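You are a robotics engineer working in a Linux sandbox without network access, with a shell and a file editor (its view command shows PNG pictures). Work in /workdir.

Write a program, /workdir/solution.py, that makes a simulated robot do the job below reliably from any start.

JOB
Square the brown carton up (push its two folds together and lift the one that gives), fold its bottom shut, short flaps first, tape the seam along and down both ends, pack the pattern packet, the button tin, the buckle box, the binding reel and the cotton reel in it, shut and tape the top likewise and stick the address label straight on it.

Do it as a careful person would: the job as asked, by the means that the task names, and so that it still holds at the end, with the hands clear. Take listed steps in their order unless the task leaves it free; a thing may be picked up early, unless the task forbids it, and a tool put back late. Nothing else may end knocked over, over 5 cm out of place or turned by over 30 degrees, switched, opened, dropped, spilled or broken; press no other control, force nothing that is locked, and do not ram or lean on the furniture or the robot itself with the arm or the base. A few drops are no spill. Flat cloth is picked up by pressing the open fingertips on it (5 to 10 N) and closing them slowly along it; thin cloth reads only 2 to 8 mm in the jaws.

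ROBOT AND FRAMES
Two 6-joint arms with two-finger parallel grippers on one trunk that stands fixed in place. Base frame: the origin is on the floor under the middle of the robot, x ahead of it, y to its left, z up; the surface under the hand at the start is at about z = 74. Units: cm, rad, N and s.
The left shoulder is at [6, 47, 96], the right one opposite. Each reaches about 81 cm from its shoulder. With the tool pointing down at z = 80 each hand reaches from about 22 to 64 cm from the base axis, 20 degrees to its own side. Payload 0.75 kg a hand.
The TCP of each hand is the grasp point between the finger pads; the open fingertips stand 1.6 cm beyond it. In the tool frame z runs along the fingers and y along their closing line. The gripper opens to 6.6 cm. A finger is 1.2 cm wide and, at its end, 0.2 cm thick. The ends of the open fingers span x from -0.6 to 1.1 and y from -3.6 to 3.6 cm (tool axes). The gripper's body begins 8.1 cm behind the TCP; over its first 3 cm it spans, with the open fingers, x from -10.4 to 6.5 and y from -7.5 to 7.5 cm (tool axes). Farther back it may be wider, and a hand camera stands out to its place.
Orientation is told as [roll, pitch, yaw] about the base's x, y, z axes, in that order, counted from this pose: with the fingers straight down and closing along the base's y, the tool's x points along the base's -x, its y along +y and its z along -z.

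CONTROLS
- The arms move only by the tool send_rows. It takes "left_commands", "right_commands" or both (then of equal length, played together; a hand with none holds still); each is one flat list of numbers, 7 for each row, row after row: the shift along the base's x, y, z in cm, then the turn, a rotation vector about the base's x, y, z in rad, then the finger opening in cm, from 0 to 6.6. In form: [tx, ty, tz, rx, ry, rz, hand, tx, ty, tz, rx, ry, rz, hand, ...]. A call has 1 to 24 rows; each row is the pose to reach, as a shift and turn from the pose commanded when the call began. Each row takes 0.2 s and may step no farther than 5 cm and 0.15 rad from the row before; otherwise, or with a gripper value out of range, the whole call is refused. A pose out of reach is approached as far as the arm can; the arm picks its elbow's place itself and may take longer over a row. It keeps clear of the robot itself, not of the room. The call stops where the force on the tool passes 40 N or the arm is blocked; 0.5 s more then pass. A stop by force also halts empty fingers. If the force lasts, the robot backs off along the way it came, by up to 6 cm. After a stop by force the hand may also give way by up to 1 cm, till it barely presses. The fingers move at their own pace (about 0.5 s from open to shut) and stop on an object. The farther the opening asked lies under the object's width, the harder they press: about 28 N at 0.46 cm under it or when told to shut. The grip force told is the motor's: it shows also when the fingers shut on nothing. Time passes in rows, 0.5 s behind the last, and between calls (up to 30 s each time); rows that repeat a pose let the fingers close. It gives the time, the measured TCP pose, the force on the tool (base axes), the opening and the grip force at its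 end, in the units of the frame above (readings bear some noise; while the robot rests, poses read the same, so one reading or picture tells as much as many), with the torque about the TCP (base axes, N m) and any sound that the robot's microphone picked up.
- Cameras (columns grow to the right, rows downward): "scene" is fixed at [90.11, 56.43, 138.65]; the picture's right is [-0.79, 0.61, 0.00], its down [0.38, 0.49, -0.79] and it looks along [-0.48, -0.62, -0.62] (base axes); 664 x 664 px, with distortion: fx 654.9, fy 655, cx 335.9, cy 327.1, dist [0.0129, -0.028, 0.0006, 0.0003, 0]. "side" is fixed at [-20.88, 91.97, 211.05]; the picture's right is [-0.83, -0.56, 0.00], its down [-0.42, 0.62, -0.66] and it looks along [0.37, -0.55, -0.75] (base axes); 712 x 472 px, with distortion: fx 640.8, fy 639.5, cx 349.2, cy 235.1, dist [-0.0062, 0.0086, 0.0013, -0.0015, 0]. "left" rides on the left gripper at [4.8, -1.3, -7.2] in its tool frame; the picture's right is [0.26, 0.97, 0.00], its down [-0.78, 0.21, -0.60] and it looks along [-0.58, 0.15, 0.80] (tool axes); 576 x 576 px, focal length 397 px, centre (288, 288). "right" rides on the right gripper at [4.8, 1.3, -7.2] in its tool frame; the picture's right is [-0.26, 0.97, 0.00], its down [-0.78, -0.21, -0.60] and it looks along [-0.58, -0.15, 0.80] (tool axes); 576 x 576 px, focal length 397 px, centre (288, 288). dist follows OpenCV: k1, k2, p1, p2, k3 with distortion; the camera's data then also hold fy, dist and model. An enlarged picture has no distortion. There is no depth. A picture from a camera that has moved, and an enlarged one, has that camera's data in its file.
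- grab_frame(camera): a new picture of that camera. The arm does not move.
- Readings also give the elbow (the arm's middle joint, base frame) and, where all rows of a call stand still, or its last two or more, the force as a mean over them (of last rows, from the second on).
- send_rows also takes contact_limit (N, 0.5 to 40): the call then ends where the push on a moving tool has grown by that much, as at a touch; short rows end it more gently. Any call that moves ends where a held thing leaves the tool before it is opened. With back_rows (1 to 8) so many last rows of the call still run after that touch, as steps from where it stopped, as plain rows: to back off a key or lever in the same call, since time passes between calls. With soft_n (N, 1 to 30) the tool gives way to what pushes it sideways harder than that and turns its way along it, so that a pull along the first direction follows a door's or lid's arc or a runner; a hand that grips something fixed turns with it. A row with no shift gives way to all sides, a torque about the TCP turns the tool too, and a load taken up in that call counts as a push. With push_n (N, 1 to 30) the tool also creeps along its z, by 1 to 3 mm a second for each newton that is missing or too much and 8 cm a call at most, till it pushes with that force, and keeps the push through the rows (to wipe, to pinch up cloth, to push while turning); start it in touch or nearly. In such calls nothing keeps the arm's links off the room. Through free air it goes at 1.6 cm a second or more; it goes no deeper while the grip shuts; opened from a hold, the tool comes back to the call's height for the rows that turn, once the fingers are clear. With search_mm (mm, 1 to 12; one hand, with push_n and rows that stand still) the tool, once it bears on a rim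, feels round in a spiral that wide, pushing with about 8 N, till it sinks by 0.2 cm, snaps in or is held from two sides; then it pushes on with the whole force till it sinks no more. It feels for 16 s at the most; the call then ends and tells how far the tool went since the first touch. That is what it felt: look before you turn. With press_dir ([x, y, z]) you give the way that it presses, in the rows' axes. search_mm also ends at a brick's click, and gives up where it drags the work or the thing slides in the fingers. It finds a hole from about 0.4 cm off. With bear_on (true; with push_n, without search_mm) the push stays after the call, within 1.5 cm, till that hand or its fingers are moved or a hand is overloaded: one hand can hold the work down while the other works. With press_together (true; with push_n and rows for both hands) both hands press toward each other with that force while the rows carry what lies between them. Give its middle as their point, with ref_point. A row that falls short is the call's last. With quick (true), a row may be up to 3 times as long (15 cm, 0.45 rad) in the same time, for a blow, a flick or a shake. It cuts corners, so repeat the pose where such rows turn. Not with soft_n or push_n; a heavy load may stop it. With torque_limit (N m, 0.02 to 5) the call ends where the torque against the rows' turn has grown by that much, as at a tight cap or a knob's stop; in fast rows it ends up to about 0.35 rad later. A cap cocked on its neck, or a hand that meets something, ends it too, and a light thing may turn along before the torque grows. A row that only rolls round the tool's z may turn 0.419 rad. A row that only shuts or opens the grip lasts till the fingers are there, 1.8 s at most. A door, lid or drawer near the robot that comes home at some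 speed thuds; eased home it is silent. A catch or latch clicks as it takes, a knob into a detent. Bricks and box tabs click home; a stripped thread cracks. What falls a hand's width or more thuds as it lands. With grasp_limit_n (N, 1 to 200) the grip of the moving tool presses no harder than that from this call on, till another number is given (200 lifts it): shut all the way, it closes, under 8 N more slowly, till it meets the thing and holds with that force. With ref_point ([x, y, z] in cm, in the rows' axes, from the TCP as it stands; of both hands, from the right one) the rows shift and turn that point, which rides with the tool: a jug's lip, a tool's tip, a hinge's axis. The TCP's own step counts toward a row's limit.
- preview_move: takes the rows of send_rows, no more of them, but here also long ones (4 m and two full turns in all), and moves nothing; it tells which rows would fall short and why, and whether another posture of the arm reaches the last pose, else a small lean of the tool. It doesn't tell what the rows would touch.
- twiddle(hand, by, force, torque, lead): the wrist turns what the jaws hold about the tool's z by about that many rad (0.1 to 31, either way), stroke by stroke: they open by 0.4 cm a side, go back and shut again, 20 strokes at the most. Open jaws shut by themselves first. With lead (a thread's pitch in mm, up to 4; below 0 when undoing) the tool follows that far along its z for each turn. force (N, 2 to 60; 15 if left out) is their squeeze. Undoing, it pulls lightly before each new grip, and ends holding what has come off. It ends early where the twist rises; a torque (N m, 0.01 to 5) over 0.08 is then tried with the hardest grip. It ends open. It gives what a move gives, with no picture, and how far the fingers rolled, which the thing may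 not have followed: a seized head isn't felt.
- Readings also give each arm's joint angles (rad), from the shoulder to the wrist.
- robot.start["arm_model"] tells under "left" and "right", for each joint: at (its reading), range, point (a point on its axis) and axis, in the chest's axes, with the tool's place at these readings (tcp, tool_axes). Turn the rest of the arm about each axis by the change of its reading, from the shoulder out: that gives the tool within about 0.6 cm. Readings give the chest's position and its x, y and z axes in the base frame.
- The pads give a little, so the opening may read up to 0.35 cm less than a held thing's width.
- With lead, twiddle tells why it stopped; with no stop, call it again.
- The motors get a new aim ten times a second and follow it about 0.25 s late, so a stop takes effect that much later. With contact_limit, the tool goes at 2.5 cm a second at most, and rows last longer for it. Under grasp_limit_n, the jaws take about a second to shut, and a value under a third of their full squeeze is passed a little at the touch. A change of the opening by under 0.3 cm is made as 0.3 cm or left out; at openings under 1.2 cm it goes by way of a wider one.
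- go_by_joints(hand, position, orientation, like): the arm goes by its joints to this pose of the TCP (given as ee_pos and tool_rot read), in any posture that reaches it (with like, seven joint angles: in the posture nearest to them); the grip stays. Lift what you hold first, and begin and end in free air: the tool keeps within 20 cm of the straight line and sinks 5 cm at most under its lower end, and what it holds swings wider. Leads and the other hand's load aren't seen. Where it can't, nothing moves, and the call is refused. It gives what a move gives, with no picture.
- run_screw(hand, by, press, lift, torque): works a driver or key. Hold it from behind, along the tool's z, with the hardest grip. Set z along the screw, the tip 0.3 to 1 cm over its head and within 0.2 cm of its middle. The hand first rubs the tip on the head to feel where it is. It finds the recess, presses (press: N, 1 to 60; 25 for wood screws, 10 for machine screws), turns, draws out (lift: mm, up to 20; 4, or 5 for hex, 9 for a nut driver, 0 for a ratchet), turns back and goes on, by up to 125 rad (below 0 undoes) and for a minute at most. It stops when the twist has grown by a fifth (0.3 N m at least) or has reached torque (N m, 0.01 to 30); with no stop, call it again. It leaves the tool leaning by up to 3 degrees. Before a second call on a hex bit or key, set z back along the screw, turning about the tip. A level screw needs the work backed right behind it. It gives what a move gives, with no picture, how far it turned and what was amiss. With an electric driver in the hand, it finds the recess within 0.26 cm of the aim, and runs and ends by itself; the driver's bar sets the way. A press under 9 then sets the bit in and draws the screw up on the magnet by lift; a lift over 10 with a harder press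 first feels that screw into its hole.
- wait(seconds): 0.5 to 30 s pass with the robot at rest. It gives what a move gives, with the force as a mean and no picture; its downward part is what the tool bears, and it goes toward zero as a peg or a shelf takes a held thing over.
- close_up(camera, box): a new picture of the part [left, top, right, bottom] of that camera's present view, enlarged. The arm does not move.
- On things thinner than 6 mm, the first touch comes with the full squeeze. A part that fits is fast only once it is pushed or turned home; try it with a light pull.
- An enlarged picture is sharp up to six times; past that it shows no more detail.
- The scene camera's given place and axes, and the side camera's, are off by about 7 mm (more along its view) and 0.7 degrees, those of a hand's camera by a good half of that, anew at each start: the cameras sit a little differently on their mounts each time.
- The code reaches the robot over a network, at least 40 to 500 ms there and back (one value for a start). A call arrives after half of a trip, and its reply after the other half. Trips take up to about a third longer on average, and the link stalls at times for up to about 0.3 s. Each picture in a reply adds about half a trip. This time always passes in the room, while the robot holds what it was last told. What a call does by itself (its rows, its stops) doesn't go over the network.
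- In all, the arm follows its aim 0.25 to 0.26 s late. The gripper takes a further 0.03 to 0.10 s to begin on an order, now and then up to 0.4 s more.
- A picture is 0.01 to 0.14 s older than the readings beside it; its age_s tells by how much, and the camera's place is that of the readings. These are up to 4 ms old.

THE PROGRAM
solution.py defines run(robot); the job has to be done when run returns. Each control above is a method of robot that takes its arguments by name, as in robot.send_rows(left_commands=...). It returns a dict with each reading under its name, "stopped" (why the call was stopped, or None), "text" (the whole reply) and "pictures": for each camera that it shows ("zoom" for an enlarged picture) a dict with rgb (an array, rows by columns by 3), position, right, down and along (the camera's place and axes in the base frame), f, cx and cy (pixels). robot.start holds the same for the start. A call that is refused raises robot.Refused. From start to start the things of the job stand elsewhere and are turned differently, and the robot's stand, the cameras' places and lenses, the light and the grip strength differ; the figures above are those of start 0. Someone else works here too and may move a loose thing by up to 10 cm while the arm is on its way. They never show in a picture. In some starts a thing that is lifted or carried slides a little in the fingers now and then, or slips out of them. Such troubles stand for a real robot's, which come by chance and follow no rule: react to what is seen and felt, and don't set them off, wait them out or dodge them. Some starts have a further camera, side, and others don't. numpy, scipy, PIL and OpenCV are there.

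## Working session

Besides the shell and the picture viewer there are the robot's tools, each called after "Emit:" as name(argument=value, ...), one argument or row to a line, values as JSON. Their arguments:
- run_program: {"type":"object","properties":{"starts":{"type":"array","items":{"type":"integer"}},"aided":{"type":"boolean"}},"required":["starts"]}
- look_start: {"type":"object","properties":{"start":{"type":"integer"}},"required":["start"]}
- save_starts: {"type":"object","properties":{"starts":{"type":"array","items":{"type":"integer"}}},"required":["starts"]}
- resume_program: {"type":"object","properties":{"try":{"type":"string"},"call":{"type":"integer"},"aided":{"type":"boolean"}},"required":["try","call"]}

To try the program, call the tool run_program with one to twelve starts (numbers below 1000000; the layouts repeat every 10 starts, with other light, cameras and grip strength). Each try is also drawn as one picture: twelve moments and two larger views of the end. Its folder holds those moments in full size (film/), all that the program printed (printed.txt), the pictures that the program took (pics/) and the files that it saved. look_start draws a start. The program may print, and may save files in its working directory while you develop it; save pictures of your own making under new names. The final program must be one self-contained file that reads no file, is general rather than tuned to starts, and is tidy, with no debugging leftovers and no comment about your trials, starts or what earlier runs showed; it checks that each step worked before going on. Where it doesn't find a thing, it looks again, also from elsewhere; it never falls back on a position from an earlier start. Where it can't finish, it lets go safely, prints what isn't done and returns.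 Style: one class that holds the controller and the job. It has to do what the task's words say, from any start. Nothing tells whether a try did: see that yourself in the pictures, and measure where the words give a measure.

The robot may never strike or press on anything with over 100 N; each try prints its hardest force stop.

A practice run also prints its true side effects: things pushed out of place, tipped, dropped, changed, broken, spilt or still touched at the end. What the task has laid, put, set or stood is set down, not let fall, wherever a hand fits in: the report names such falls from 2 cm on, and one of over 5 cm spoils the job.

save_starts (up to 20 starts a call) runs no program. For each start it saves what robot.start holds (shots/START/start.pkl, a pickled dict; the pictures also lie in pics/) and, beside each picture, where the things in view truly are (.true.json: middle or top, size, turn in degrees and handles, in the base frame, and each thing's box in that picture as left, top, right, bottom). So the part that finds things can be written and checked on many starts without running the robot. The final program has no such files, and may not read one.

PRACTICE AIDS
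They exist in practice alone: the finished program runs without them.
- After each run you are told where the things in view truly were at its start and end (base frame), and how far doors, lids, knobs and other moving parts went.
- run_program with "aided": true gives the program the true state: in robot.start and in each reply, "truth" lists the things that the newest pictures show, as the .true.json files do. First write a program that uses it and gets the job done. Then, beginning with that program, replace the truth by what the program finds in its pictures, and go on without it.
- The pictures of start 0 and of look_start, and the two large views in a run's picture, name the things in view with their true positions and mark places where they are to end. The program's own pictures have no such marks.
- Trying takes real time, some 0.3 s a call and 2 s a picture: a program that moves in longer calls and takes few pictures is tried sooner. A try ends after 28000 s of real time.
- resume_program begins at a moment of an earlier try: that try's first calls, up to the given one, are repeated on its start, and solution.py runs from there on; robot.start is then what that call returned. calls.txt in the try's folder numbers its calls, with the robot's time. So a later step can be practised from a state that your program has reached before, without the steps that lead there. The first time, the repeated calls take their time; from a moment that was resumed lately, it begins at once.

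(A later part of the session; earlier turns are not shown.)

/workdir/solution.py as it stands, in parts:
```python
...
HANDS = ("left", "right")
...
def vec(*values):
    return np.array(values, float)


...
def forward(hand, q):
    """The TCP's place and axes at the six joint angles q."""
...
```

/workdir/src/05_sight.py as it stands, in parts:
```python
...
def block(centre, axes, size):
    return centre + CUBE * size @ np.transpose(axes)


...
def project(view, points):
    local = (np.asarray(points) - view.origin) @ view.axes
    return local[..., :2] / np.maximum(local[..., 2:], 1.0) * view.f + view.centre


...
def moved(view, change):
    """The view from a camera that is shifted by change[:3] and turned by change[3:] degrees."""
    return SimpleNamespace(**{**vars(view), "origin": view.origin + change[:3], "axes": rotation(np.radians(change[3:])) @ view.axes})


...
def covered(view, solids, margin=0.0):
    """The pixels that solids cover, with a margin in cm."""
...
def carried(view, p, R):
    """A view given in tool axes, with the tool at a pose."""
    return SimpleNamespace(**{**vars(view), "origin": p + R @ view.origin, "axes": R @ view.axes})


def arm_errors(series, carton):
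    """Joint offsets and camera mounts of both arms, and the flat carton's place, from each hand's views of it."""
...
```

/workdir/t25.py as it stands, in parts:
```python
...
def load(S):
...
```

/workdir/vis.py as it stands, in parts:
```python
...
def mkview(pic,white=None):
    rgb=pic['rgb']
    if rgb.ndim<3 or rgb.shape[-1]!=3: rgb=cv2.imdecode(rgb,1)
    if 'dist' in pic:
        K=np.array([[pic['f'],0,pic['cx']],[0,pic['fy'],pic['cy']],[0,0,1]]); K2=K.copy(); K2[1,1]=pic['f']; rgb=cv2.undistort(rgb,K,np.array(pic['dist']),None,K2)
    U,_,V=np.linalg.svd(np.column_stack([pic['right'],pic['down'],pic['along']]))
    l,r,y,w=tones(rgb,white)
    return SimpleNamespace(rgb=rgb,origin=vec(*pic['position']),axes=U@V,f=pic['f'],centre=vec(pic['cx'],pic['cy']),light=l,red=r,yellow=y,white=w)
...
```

```bash
cd /workdir; cat vis.py; cat t25.py; echo ------; cat t30.py; echo -----; cat dry.py; echo ----; cat fake.py; echo; echo -----; cat old/exp032.py; echo ----; cat old/exp047.py; cat reach.py
```

```text
from solution import *
import tcam
def mkview(pic,white=None):
    rgb=pic['rgb']
    if rgb.ndim<3 or rgb.shape[-1]!=3: rgb=cv2.imdecode(rgb,1)
    if 'dist' in pic:
        K=np.array([[pic['f'],0,pic['cx']],[0,pic['fy'],pic['cy']],[0,0,1]]); K2=K.copy(); K2[1,1]=pic['f']; rgb=cv2.undistort(rgb,K,np.array(pic['dist']),None,K2)
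    U,_,V=np.linalg.svd(np.column_stack([pic['right'],pic['down'],pic['along']]))
    l,r,y,w=tones(rgb,white)
    return SimpleNamespace(rgb=rgb,origin=vec(*pic['position']),axes=U@V,f=pic['f'],centre=vec(pic['cx'],pic['cy']),light=l,red=r,yellow=y,white=w)
def draw(view,solids,samples=None,masks=None,col=(255,0,255)):
    im=view.rgb.copy()
    if masks is not None:
        im[masks[0]]=im[masks[0]]*0.7+vec(76,0,0); im[masks[1]]=im[masks[1]]*0.7+vec(0,0,76)
    for s in solids: cv2.polylines(im,[cv2.convexHull((np.clip(project(view,s),-1e4,1e4)*8-4).round().astype(np.int32))],True,col,1,cv2.LINE_AA,3)
    if samples is not None:
        for p in samples[0]: cv2.circle(im,(int(p[0]),int(p[1])),1,(0,255,0),-1)
    return im
def sheet(ims,cols,size,fn='v/m.png'):
    rows=-(-len(ims)//cols); M=np.zeros((rows*size,cols*size,3),np.uint8)
    for i,im in enumerate(ims):
        k=size/max(im.shape[:2]); im=cv2.resize(im,None,fx=k,fy=k,interpolation=cv2.INTER_AREA)[:size,:size]
        M[i//cols*size:i//cols*size+im.shape[0],i%cols*size:i%cols*size+im.shape[1]]=im; cv2.putText(M,str(i),(i%cols*size+3,i//cols*size+14),0,0.5,(0,255,255),1)
    cv2.imwrite(fn,M[...,::-1])
def flat_from_truth(S):
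    T={}
    for f in glob.glob(f'shots/{S}/pics/*.true.json'):
        for t in json.load(open(f))['things']: T[t['name']]=t
    b=vec(*T['brown carton back wall']['centre'])
    if 'brown carton' in T: a=vec(*T['brown carton']['centre'])
    else: a=b-15*np.cross(UP,T['brown carton back wall']['axis'])
    al=unit((a-b)*vec(1,1,0)); c=(a+b)/2; c[2]=74.35+7.5*sind(2)
    return c,al,T
import json
from vis import *
import solution,time,sys
np.set_printoptions(precision=2,suppress=True,linewidth=220)
def load(S):
    D=pickle.load(open(f'runs/059_start{S}/cal.pkl','rb')); ser={h:[] for h in HANDS}
    for d in D:
        h=d['cam']
        if h in HANDS:
            v=mkview(d['pic']); r=d['read']; R=Rotation.from_euler('xyz',r[h+'_tool_rot']).as_matrix()@np.diag([-1.,1,-1]); p=vec(*r[h+'_ee_pos'])
            v.origin=R.T@(v.origin-p); v.axes=R.T@v.axes; v.joints=d['q'][h]; ser[h].append(v)
    c,al,T=flat_from_truth(S); w=c+al*7.5*cosd(2)
    return ser,vec(w[0],w[1],azimuth(al)),D
if __name__=='__main__':
  for S in (15,13,9,0):
    ser,true,D=load(S); t0=time.time()
    c,E,bad=arm_errors({h:ser[h][:13] for h in HANDS},true+vec(1.5,-1,1)); print(S,'all',c-true,f'bad {bad:.3f} {time.time()-t0:.0f}s'); [print('   ',h,E[h]) for h in HANDS]
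    for sub in (slice(0,13,3),slice(1,13,2)):
        t0=time.time(); c2,E2,bad=arm_errors({h:ser[h][sub] for h in HANDS},true+vec(-1.5,1,-1)); o=''
        for h in HANDS:
            e=np.array([forward(h,v.joints+np.radians(E[h][:6]))[0]-forward(h,v.joints+np.radians(E2[h][:6]))[0] for v in ser[h]]); o+=f' {h[0]} dq {np.abs(E[h]-E2[h])[:6].max():.2f} tcp {np.linalg.norm(e,axis=1).max():.2f}'
        print('  sub',c2-true,f'bad {bad:.3f} {time.time()-t0:.0f}s',o)
------
from vis import *
np.set_printoptions(precision=2,suppress=True,linewidth=220)
ST={}
def starts():
    for S in sorted(int(d.split('/')[-1]) for d in glob.glob('shots/*')):
        st=pickle.load(open(f'shots/{S}/start.pkl','rb')); V={}; U=flat_from_truth(S%10)[2]
        for c in ('scene','side'):
            v=mkview(st['pictures'][c]); T=json.load(open(glob.glob(f'shots/{S}/pics/*{c}.true.json')[0]))['things']
            x=tcam.truecam(st['pictures'][c],T,v.rgb.shape[1::-1],(0.7,.012))[0]; V[c]=moved(v,np.r_[x[:3],np.degrees(x[3:])]); V[c].seen={t['name'] for t in T if 'box' in t}
        L=U['address label']; R=turn(UP,L['yaw']+91); U['red tape gun']=dict(centre=(vec(*L['centre'])+R@vec(-2.7,13,-4.6)).tolist(),yaw=L['yaw']+100)
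        yield S,V,U
if __name__=='__main__':
  for S,V,U in starts():
    for c,v in V.items():
        def at(tag,n,off):
            t=U[n]; P=vec(*t['centre'])+np.array(off)@turn(UP,t['yaw']).T; uv=project(v,P).astype(int)
            if (uv<0).any() or (uv>=v.light.shape[::-1]).any() or (n not in v.seen and 'gun' not in n): return
            x=np.median([a[uv[:,1],uv[:,0]] for a in(v.light,v.red,v.yellow)],1); ST.setdefault(tag,[]).append(x)
        ring=lambda r,z,c=(0,0):[(c[0]+r*cosd(a),c[1]+r*sind(a),z) for a in range(0,360,30)]
        at('tin top','button tin',ring(1.5,1.2)); at('tin rim','button tin',ring(2.5,1.2)); at('reel top','binding reel',ring(1.4,1.1)); at('reel rim','binding reel',ring(2.35,1.1))
        at('box','buckle box',ring(1.5,1.1)); at('cotton top','cotton reel',ring(1,2.5)); at('packet','pattern packet',[(x,y,1) for x in(-5,-2,2,5.5) for y in(-2.3,0,2.3)])
        at('board','button tin',ring(4,-1.2)); at('label','address label',ring(3,0)); at('roll','red tape gun',ring(4.6,2.4,(3.75,1))); at('hub','red tape gun',ring(2,2.6,(3.75,1))); at('handle','red tape gun',[(x,-1.75,1.5) for x in range(-14,-3)])
        at('toolboard','red tape gun',[(x,-7,-2.9) for x in range(-14,-6)])
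  for k,v in ST.items(): v=np.array(v); print(f'{k:11s}',len(v),*[np.percentile(v[:,i],[8,50,92]) for i in range(3)])
-----
import solution,fake,sys
solution.DRY=True
for S in [int(a) for a in sys.argv[1:] if a!='v'] or range(10):
    print('start',S); f=fake.Fake(S,solution,'v' in sys.argv)
    try: solution.run(f)
    except KeyError as e: print('KeyError',e)
    print('  calls',f.n,'time',round(f.t))
----
# kinematic stand-in for the robot: reports reach, joint margins and wrist singularity for each call
import numpy as np, pickle, json, glob, sys
from scipy.spatial.transform import Rotation
from scipy.spatial import cKDTree
def _box(x,y,z): return np.array(np.meshgrid(*[np.linspace(a,b,max(2,int((b-a)/0.9))) for a,b in (x,y,z)])).reshape(3,-1).T
HP=np.vstack([_box((-1,1),(-3.6,3.6),(-3,1.6)),_box((-2,2),(-4.5,4.5),(-8,-3)),_box((-2.8,2.8),(-7.5,7.5),(-12,-8.1)),_box((2,6.5),(-2.3,2.3),(-9,-6.5)),_box((-10.4,-3),(-2.2,2.2),(-14,-10)),_box((-3.5,3.5),(-3.5,3.5),(-23,-12))])
HT=cKDTree(HP)
def apart(a,b): return HT.query((b[0]+HP[::3]@b[1].T-a[0])@a[1])[0].min() if np.linalg.norm(a[0]-b[0])<35 else 20
class Fake:
    class Refused(Exception): pass
    def __init__(s,S,mod,verbose=False,start=None):
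        s.m=mod; s.v=verbose; s.start=start or pickle.load(open(f'/workdir/shots/{S}/start.pkl','rb')); s.r=dict(s.start); s.n=0; s.t=0
        T={}
        for f in glob.glob(f'/workdir/shots/{S}/pics/*.true.json'):
            for t in json.load(open(f))['things']: T[t['name']]=t
        s.start['truth']=s.r['truth']=list(T.values())
        s.q={h:np.delete(np.array(s.r[h+'_joint angles']),2) for h in mod.HANDS}; s.c={h:mod.forward(h,s.q[h]) for h in s.q}; s.trace=[]
    def send_rows(s,**k):
        m=s.m; s.n+=1; bad=''; n=0; tr={}
        for h in m.HANDS:
            if h+'_commands' not in k: continue
            rows=np.array(k[h+'_commands']).reshape(-1,7); n=len(rows); p0,R0=s.c[h]; W=[];Q=[];J=[]; pp,RR=p0,R0; tr[h]=[]
            for r in rows:
                p,R=p0+r[:3],m.rotation(r[3:6])@R0
                assert np.linalg.norm(p-pp)<5 and np.linalg.norm(m.rotvec(R@RR.T))<0.15; pp,RR=p,R
                q=m.nearest_posture(h,p,R,s.q[h]); J.append(np.abs(q-s.q[h]).max()); s.q[h]=q; W.append(m.stretch(h,p,R)); Q.append(q); tr[h].append((p,R,r[6]))
            s.c[h]=(p,R); Q=np.array(Q); rm=min(m.room(q) for q in Q); sg=np.abs(Q[:,4]).min()
            if s.v or max(W)>59.3 or rm<0.05 or sg<0.3 or max(J)>0.3: bad+=f' {h[0]}: w{max(W):.1f} room{rm:.2f} q4 {sg:.2f} jump{max(J):.2f} q={np.round(q,2).tolist()}'
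            s.r[h+'_ee_pos']=list(p); s.r[h+'_tool_rot']=list(Rotation.from_matrix(R@np.diag([-1.,1,-1])).as_euler('xyz')); s.r[h+'_joint angles']=list(np.insert(q,2,0)); s.r[h+'_finger_gap']=r[6]
        d=min(apart(*[tr[h][i] if h in tr else s.c[h] for h in m.HANDS]) for i in range(n))
        if d<4.5: bad+=f' HANDS {d:.1f} apart'
        s.trace.append(tr); s.t+=n*0.2+0.8; s.r['time']=s.t; s.r['stopped']=None; s.r['text']=''
        if bad:
            f=sys._getframe()
            while f.f_code.co_name in('send_rows','send','drive','follow','move','swing','settle','grip','both'): f=f.f_back
            print(f'  call {s.n} {f.f_code.co_name}:{f.f_lineno}',bad)
        return dict(s.r)
    def go_by_joints(s,hand,position,orientation,like):
        m=s.m; R=Rotation.from_euler('xyz',orientation).as_matrix()@np.diag([-1.,1,-1]); p=np.array(position); q=s.q[hand]=m.nearest_posture(hand,p,R,np.delete(like,2)); s.c[hand]=(p,R)
        s.r[hand+'_joint angles']=list(np.insert(q,2,0)); s.r[hand+'_ee_pos']=list(p); s.r[hand+'_tool_rot']=list(orientation); s.n+=1; s.t+=3; return dict(s.r)
    def grab_frame_(s): pass
    def close_up(s,**k): return dict(s.r)
    def grab_frame(s,**k): return dict(s.r,pictures=s.start['pictures'])
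    def wait(s,**k): return dict(s.r)

-----
def run(robot):
    S=which(robot); s=Packer(robot)
    fold,left=flat_truth(s)
    s.square_up(fold,left,139)
    c,a,t,th=box_truth(s) if not DRY else (vec(37.3,5,81.6),vec(0,1,0),vec(1,0,0),74)
    spot=vec(39.5,0,74); yaw=100
    s.stand_up(c,unit(a*vec(1,1,0)),th,spot,yaw)
    s.grip('left',5); s.move(left=s.shifted('left',UP*5+heading(yaw)*3-heading(yaw-90)*2)); s.note('rel',spot+UP*14)
    def front():
        c,a,n,th=standing(s,(spot,yaw)); return c-(n*sind(th)-a*cosd(th))*7.5,a,n
    for hand,other,g in (('right','left',-1),('left','right',1)):
        f,a,n=front()
        s.anchor(other,f-n*0.2,a,5); s.note('anch',spot+UP*14)
        f,a,n=front()
        s.fold_short(hand,f+a*11*g+n*7.5-UP*0.4,a*g,-5.8,135)
        if g<0:
            s.grip(other,4); s.move(**{other:s.shifted(other,UP*6-a*g*12)}); s.note('rel',spot+UP*14)
----
def run(robot):
    s=resumed(robot,'032_start15') if not DRY else dryresume(robot,'032_start15')
    spot=vec(39,-5,74); yaw=146
    s.note('r',spot+UP*14)
    c,a,n,th=standing(s,(vec(40.2,7.7,74),99)); p,R=s.aim['right']; c[2]=74
    s.follow(2,right=[(c+(spot-c)*f+turn(UP,(yaw-azimuth(a))*f)@(p-c)+UP*0.2,turn(UP,(yaw-azimuth(a))*f)@R) for f in np.linspace(0,1,10)])
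    s.grip('right',3.2); s.move(right=s.shifted('right',UP*6-heading(yaw)*3)); s.note('rel',spot+UP*14)
    c,a,n,th=standing(s,(spot,yaw)); s.blocks['carton']=(c,a,10,6,97.2); log(c,azimuth(a))
    s.fold_long(c,a); assert DRY or min(flaps(s).values())>80
    c,a,n,th=standing(s,(spot,yaw)); s.blocks['carton']=(c,a,11.4,7.9,92); log(c,azimuth(a))
    s.take_gun(vec(48.3,-27.5,77.8),10); s.note('gun',vec(48,-27,85))
    s.tape(c+UP*0.25,a)
from solution import *
def margins(hand,poses,branch=0):
    q=postures(hand,*poses[0][:2])[branch]; Q=[];W=[]
    for P in poses:
        q0=q; q=nearest_posture(hand,P[0],P[1],q); Q.append(q); W.append(stretch(hand,P[0],P[1]))
    Q=np.array(Q); return max(W),min(room(q) for q in Q),np.abs(Q[:,4]).min(),(np.abs(np.diff(Q,axis=0)).max() if len(Q)>1 else 0)
def ok(m): return min((59-m[0])/10,m[1]-0.12,m[2]-0.33,0.6-m[3])
def best(hand,poses): return max((margins(hand,poses,b) for b in (0,1)),key=ok)
class S(Packer):
    def __init__(s): s.grasp=s.gun_grasp(50)
s=S()
```

View /workdir/start0/pics/000_scene.png

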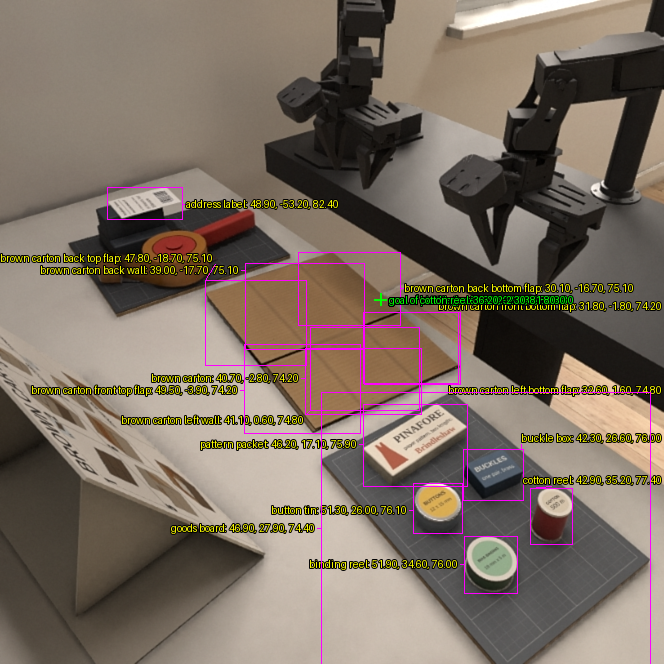

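View /workdir/start0/pics/000_side.png

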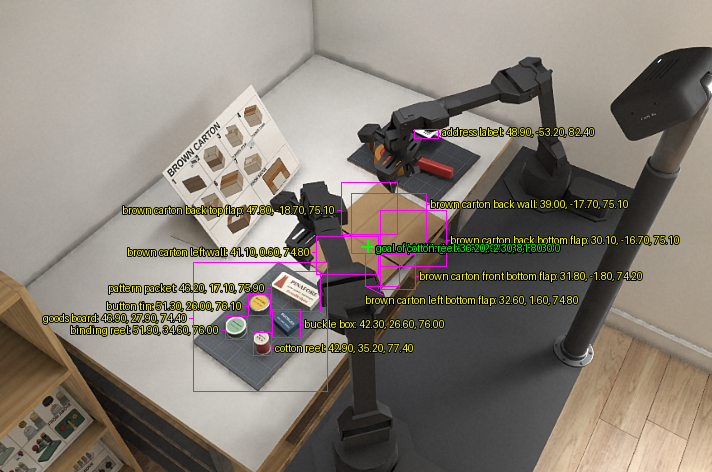

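```bash
cd /workdir; cp solution.py old/sol059.py; cp -r src old/src059; cat > t31.py <<'E'
from vis import *
np.set_printoptions(precision=3,suppress=True,linewidth=220)
for S in (15,13,9,0):
    D=pickle.load(open(f'runs/059_start{S}/cal.pkl','rb'))
    E={h:[] for h in HANDS}
    for d in D:
        for h in HANDS:
            r=d['read']; E[h].append(vec(*r[h+'_ee_pos'])-forward(h,d['q'][h])[0])
    print(S,[ (np.mean(E[h],0),np.std(E[h],0)) for h in HANDS])
print(D[3].keys(), D[3]['read'].keys()); print([(d['cam'],cv2.imdecode(d['pic']['rgb'],1).shape,d['pic']['f']) for d in D[:6]]); print(D[3]['read']['left_joint angles'],D[3]['read']['left_ee_pos'])
print({k:v for k,v in D[3]['pic'].items() if k!='rgb'})
st=pickle.load(open('shots/0/start.pkl','rb')); print(st.keys()); print({k:v for k,v in st['pictures']['left'].items() if k!='rgb'})
E
python3 t31.py; cat runs/059_start0/calls.txt | head -8
```

```text
15 [(array([-0.044,  0.004, -0.017]), array([0.026, 0.025, 0.025])), (array([-0.028, -0.022, -0.008]), array([0.025, 0.017, 0.031]))]
13 [(array([-0.03 ,  0.015, -0.   ]), array([0.023, 0.032, 0.031])), (array([-0.036, -0.012, -0.016]), array([0.026, 0.03 , 0.037]))]
9 [(array([-0.024,  0.005, -0.017]), array([0.026, 0.036, 0.033])), (array([-0.032,  0.013, -0.014]), array([0.019, 0.023, 0.029]))]
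0 [(array([-0.02 ,  0.017, -0.001]), array([0.027, 0.018, 0.037])), (array([-0.031, -0.007,  0.001]), array([0.024, 0.028, 0.037]))]
dict_keys(['tag', 'cam', 'pic', 'q', 'gap', 'read', 'truth']) dict_keys(['stopped', 'time', 'left_ee_pos', 'left_tool_rot', 'left_wrist_force', 'left_ft_torque', 'left_finger_gap', 'left_finger_force', 'left_joint angles', 'left_elbow', 'right_ee_pos', 'right_tool_rot', 'right_wrist_force', 'right_ft_torque', 'right_finger_gap', 'right_finger_force', 'right_joint angles', 'right_elbow', "left joints allow a turn about the tool's z of", 'chest position', 'chest axes'])
[('scene', (664, 664, 3), 654.9), ('side', (472, 712, 3), 640.8), ('left', (576, 576, 3), 396.6), ('scene', (664, 664, 3), 2651.9), ('side', (475, 712, 3), 3996.1), ('left', (576, 576, 3), 396.6)]
[0.744, 0.307, 0.0, 1.381, -0.079, 0.883, -2.529] [47.54, 10.41, 102.55]
{'position': array([ 90.11,  56.43, 138.65]), 'right': array([-0.791,  0.612,  0.   ]), 'down': array([ 0.378,  0.488, -0.786]), 'along': array([-0.481, -0.622, -0.618]), 'f': 2651.9, 'cx': 121.0, 'cy': 722.8, 'age_s': 0.121}
dict_keys(['stopped', 'text', 'time', 'left_ee_pos', 'left_tool_rot', 'left_wrist_force', 'left_ft_torque', 'left_finger_gap', 'left_finger_force', 'left_joint angles', 'left_elbow', 'right_ee_pos', 'right_tool_rot', 'right_wrist_force', 'right_ft_torque', 'right_finger_gap', 'right_finger_force', 'right_joint angles', 'right_elbow', 'chest position', 'chest axes', 'pictures', 'arm_model'])
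{'position': array([ 31.6 ,  19.34, 107.31]), 'right': array([-0.254,  0.967,  0.018]), 'down': array([0.786, 0.196, 0.587]), 'along': array([ 0.564,  0.163, -0.81 ]), 'f': 396.6, 'cx': 288.0, 'cy': 288.0, 'age_s': 0.02}
1 2.9 s send_rows
2 3.0 s grab_frame
3 3.2 s grab_frame
4 8.7 s send_rows
5 9.8 s send_rows
6 9.9 s grab_frame
7 10.1 s close_up
8 10.3 s close_up
```

```bash
cd /workdir; df -h . | tail -1; du -sh runs; cat > t32.py <<'E'
from t25 import *
GX,GY=np.meshgrid(np.arange(10,85,0.5),np.arange(-80,80,0.5),indexing='ij')
def over(v,im,z):
    P=np.stack([GX,GY,np.full_like(GX,z)],-1); uv=project(v,P).astype(np.float32)-0.5
    uv[(P-v.origin)@v.axes[:,2]<1]=-9
    return cv2.remap(im.astype(np.float32),uv[...,0],uv[...,1],cv2.INTER_LINEAR,borderValue=np.nan)
ims=[]
for S in (15,13,9,0):
    ser,true,D=load(S); st=pickle.load(open(f'shots/{S}/start.pkl','rb'))
    for h in HANDS:
        w=mkview(st['pictures'][h]).white; print(S,h,w,np.array([v.white for v in ser[h]]).mean(0),np.array([v.white for v in ser[h]]).std(0))
    c,E,bad=arm_errors({h:ser[h][0:13:2] for h in HANDS},true)
    V=[carried(moved(v,E[h][6:]),*forward(h,v.joints+np.radians(E[h][:6]))) for h in HANDS for v in ser[h][0:13:2]]
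    L=np.array([over(v,np.where(covered(v,[block(v.origin+v.axes[:,2]*5,np.eye(3),0.01)]),np.nan,v.light),74.5) for v in V])
    m=np.nan_to_num(np.nanpercentile(L,70,axis=0)); ims.append(np.hstack([m,(m>0.62)*1.0])[::-1,::-1])
cv2.imwrite('v/m.png',cv2.resize(np.clip(np.vstack(ims)*255,0,255).astype(np.uint8),None,fx=1.5,fy=1.5))
E
python3 t32.py 2>&1 | grep -v Warn
```

```text
/dev/vda        252G  2.7G   79G   4% /
1.1G	runs
  return fnb._ureduce(a,
15 left [0.   0.04] [0.   0.03] [0. 0.]
15 right [0.   0.01] [-0.    0.01] [0.   0.01]
13 left [0.02 0.08] [0.02 0.08] [0. 0.]
13 right [-0.01  0.07] [-0.02  0.06] [0. 0.]
9 left [0.05 0.12] [0.03 0.09] [0.01 0.  ]
9 right [0.03 0.1 ] [0.02 0.09] [0. 0.]
0 left [0.04 0.05] [0.03 0.04] [0. 0.]
0 right [0.05 0.05] [0.04 0.05] [0. 0.]
```

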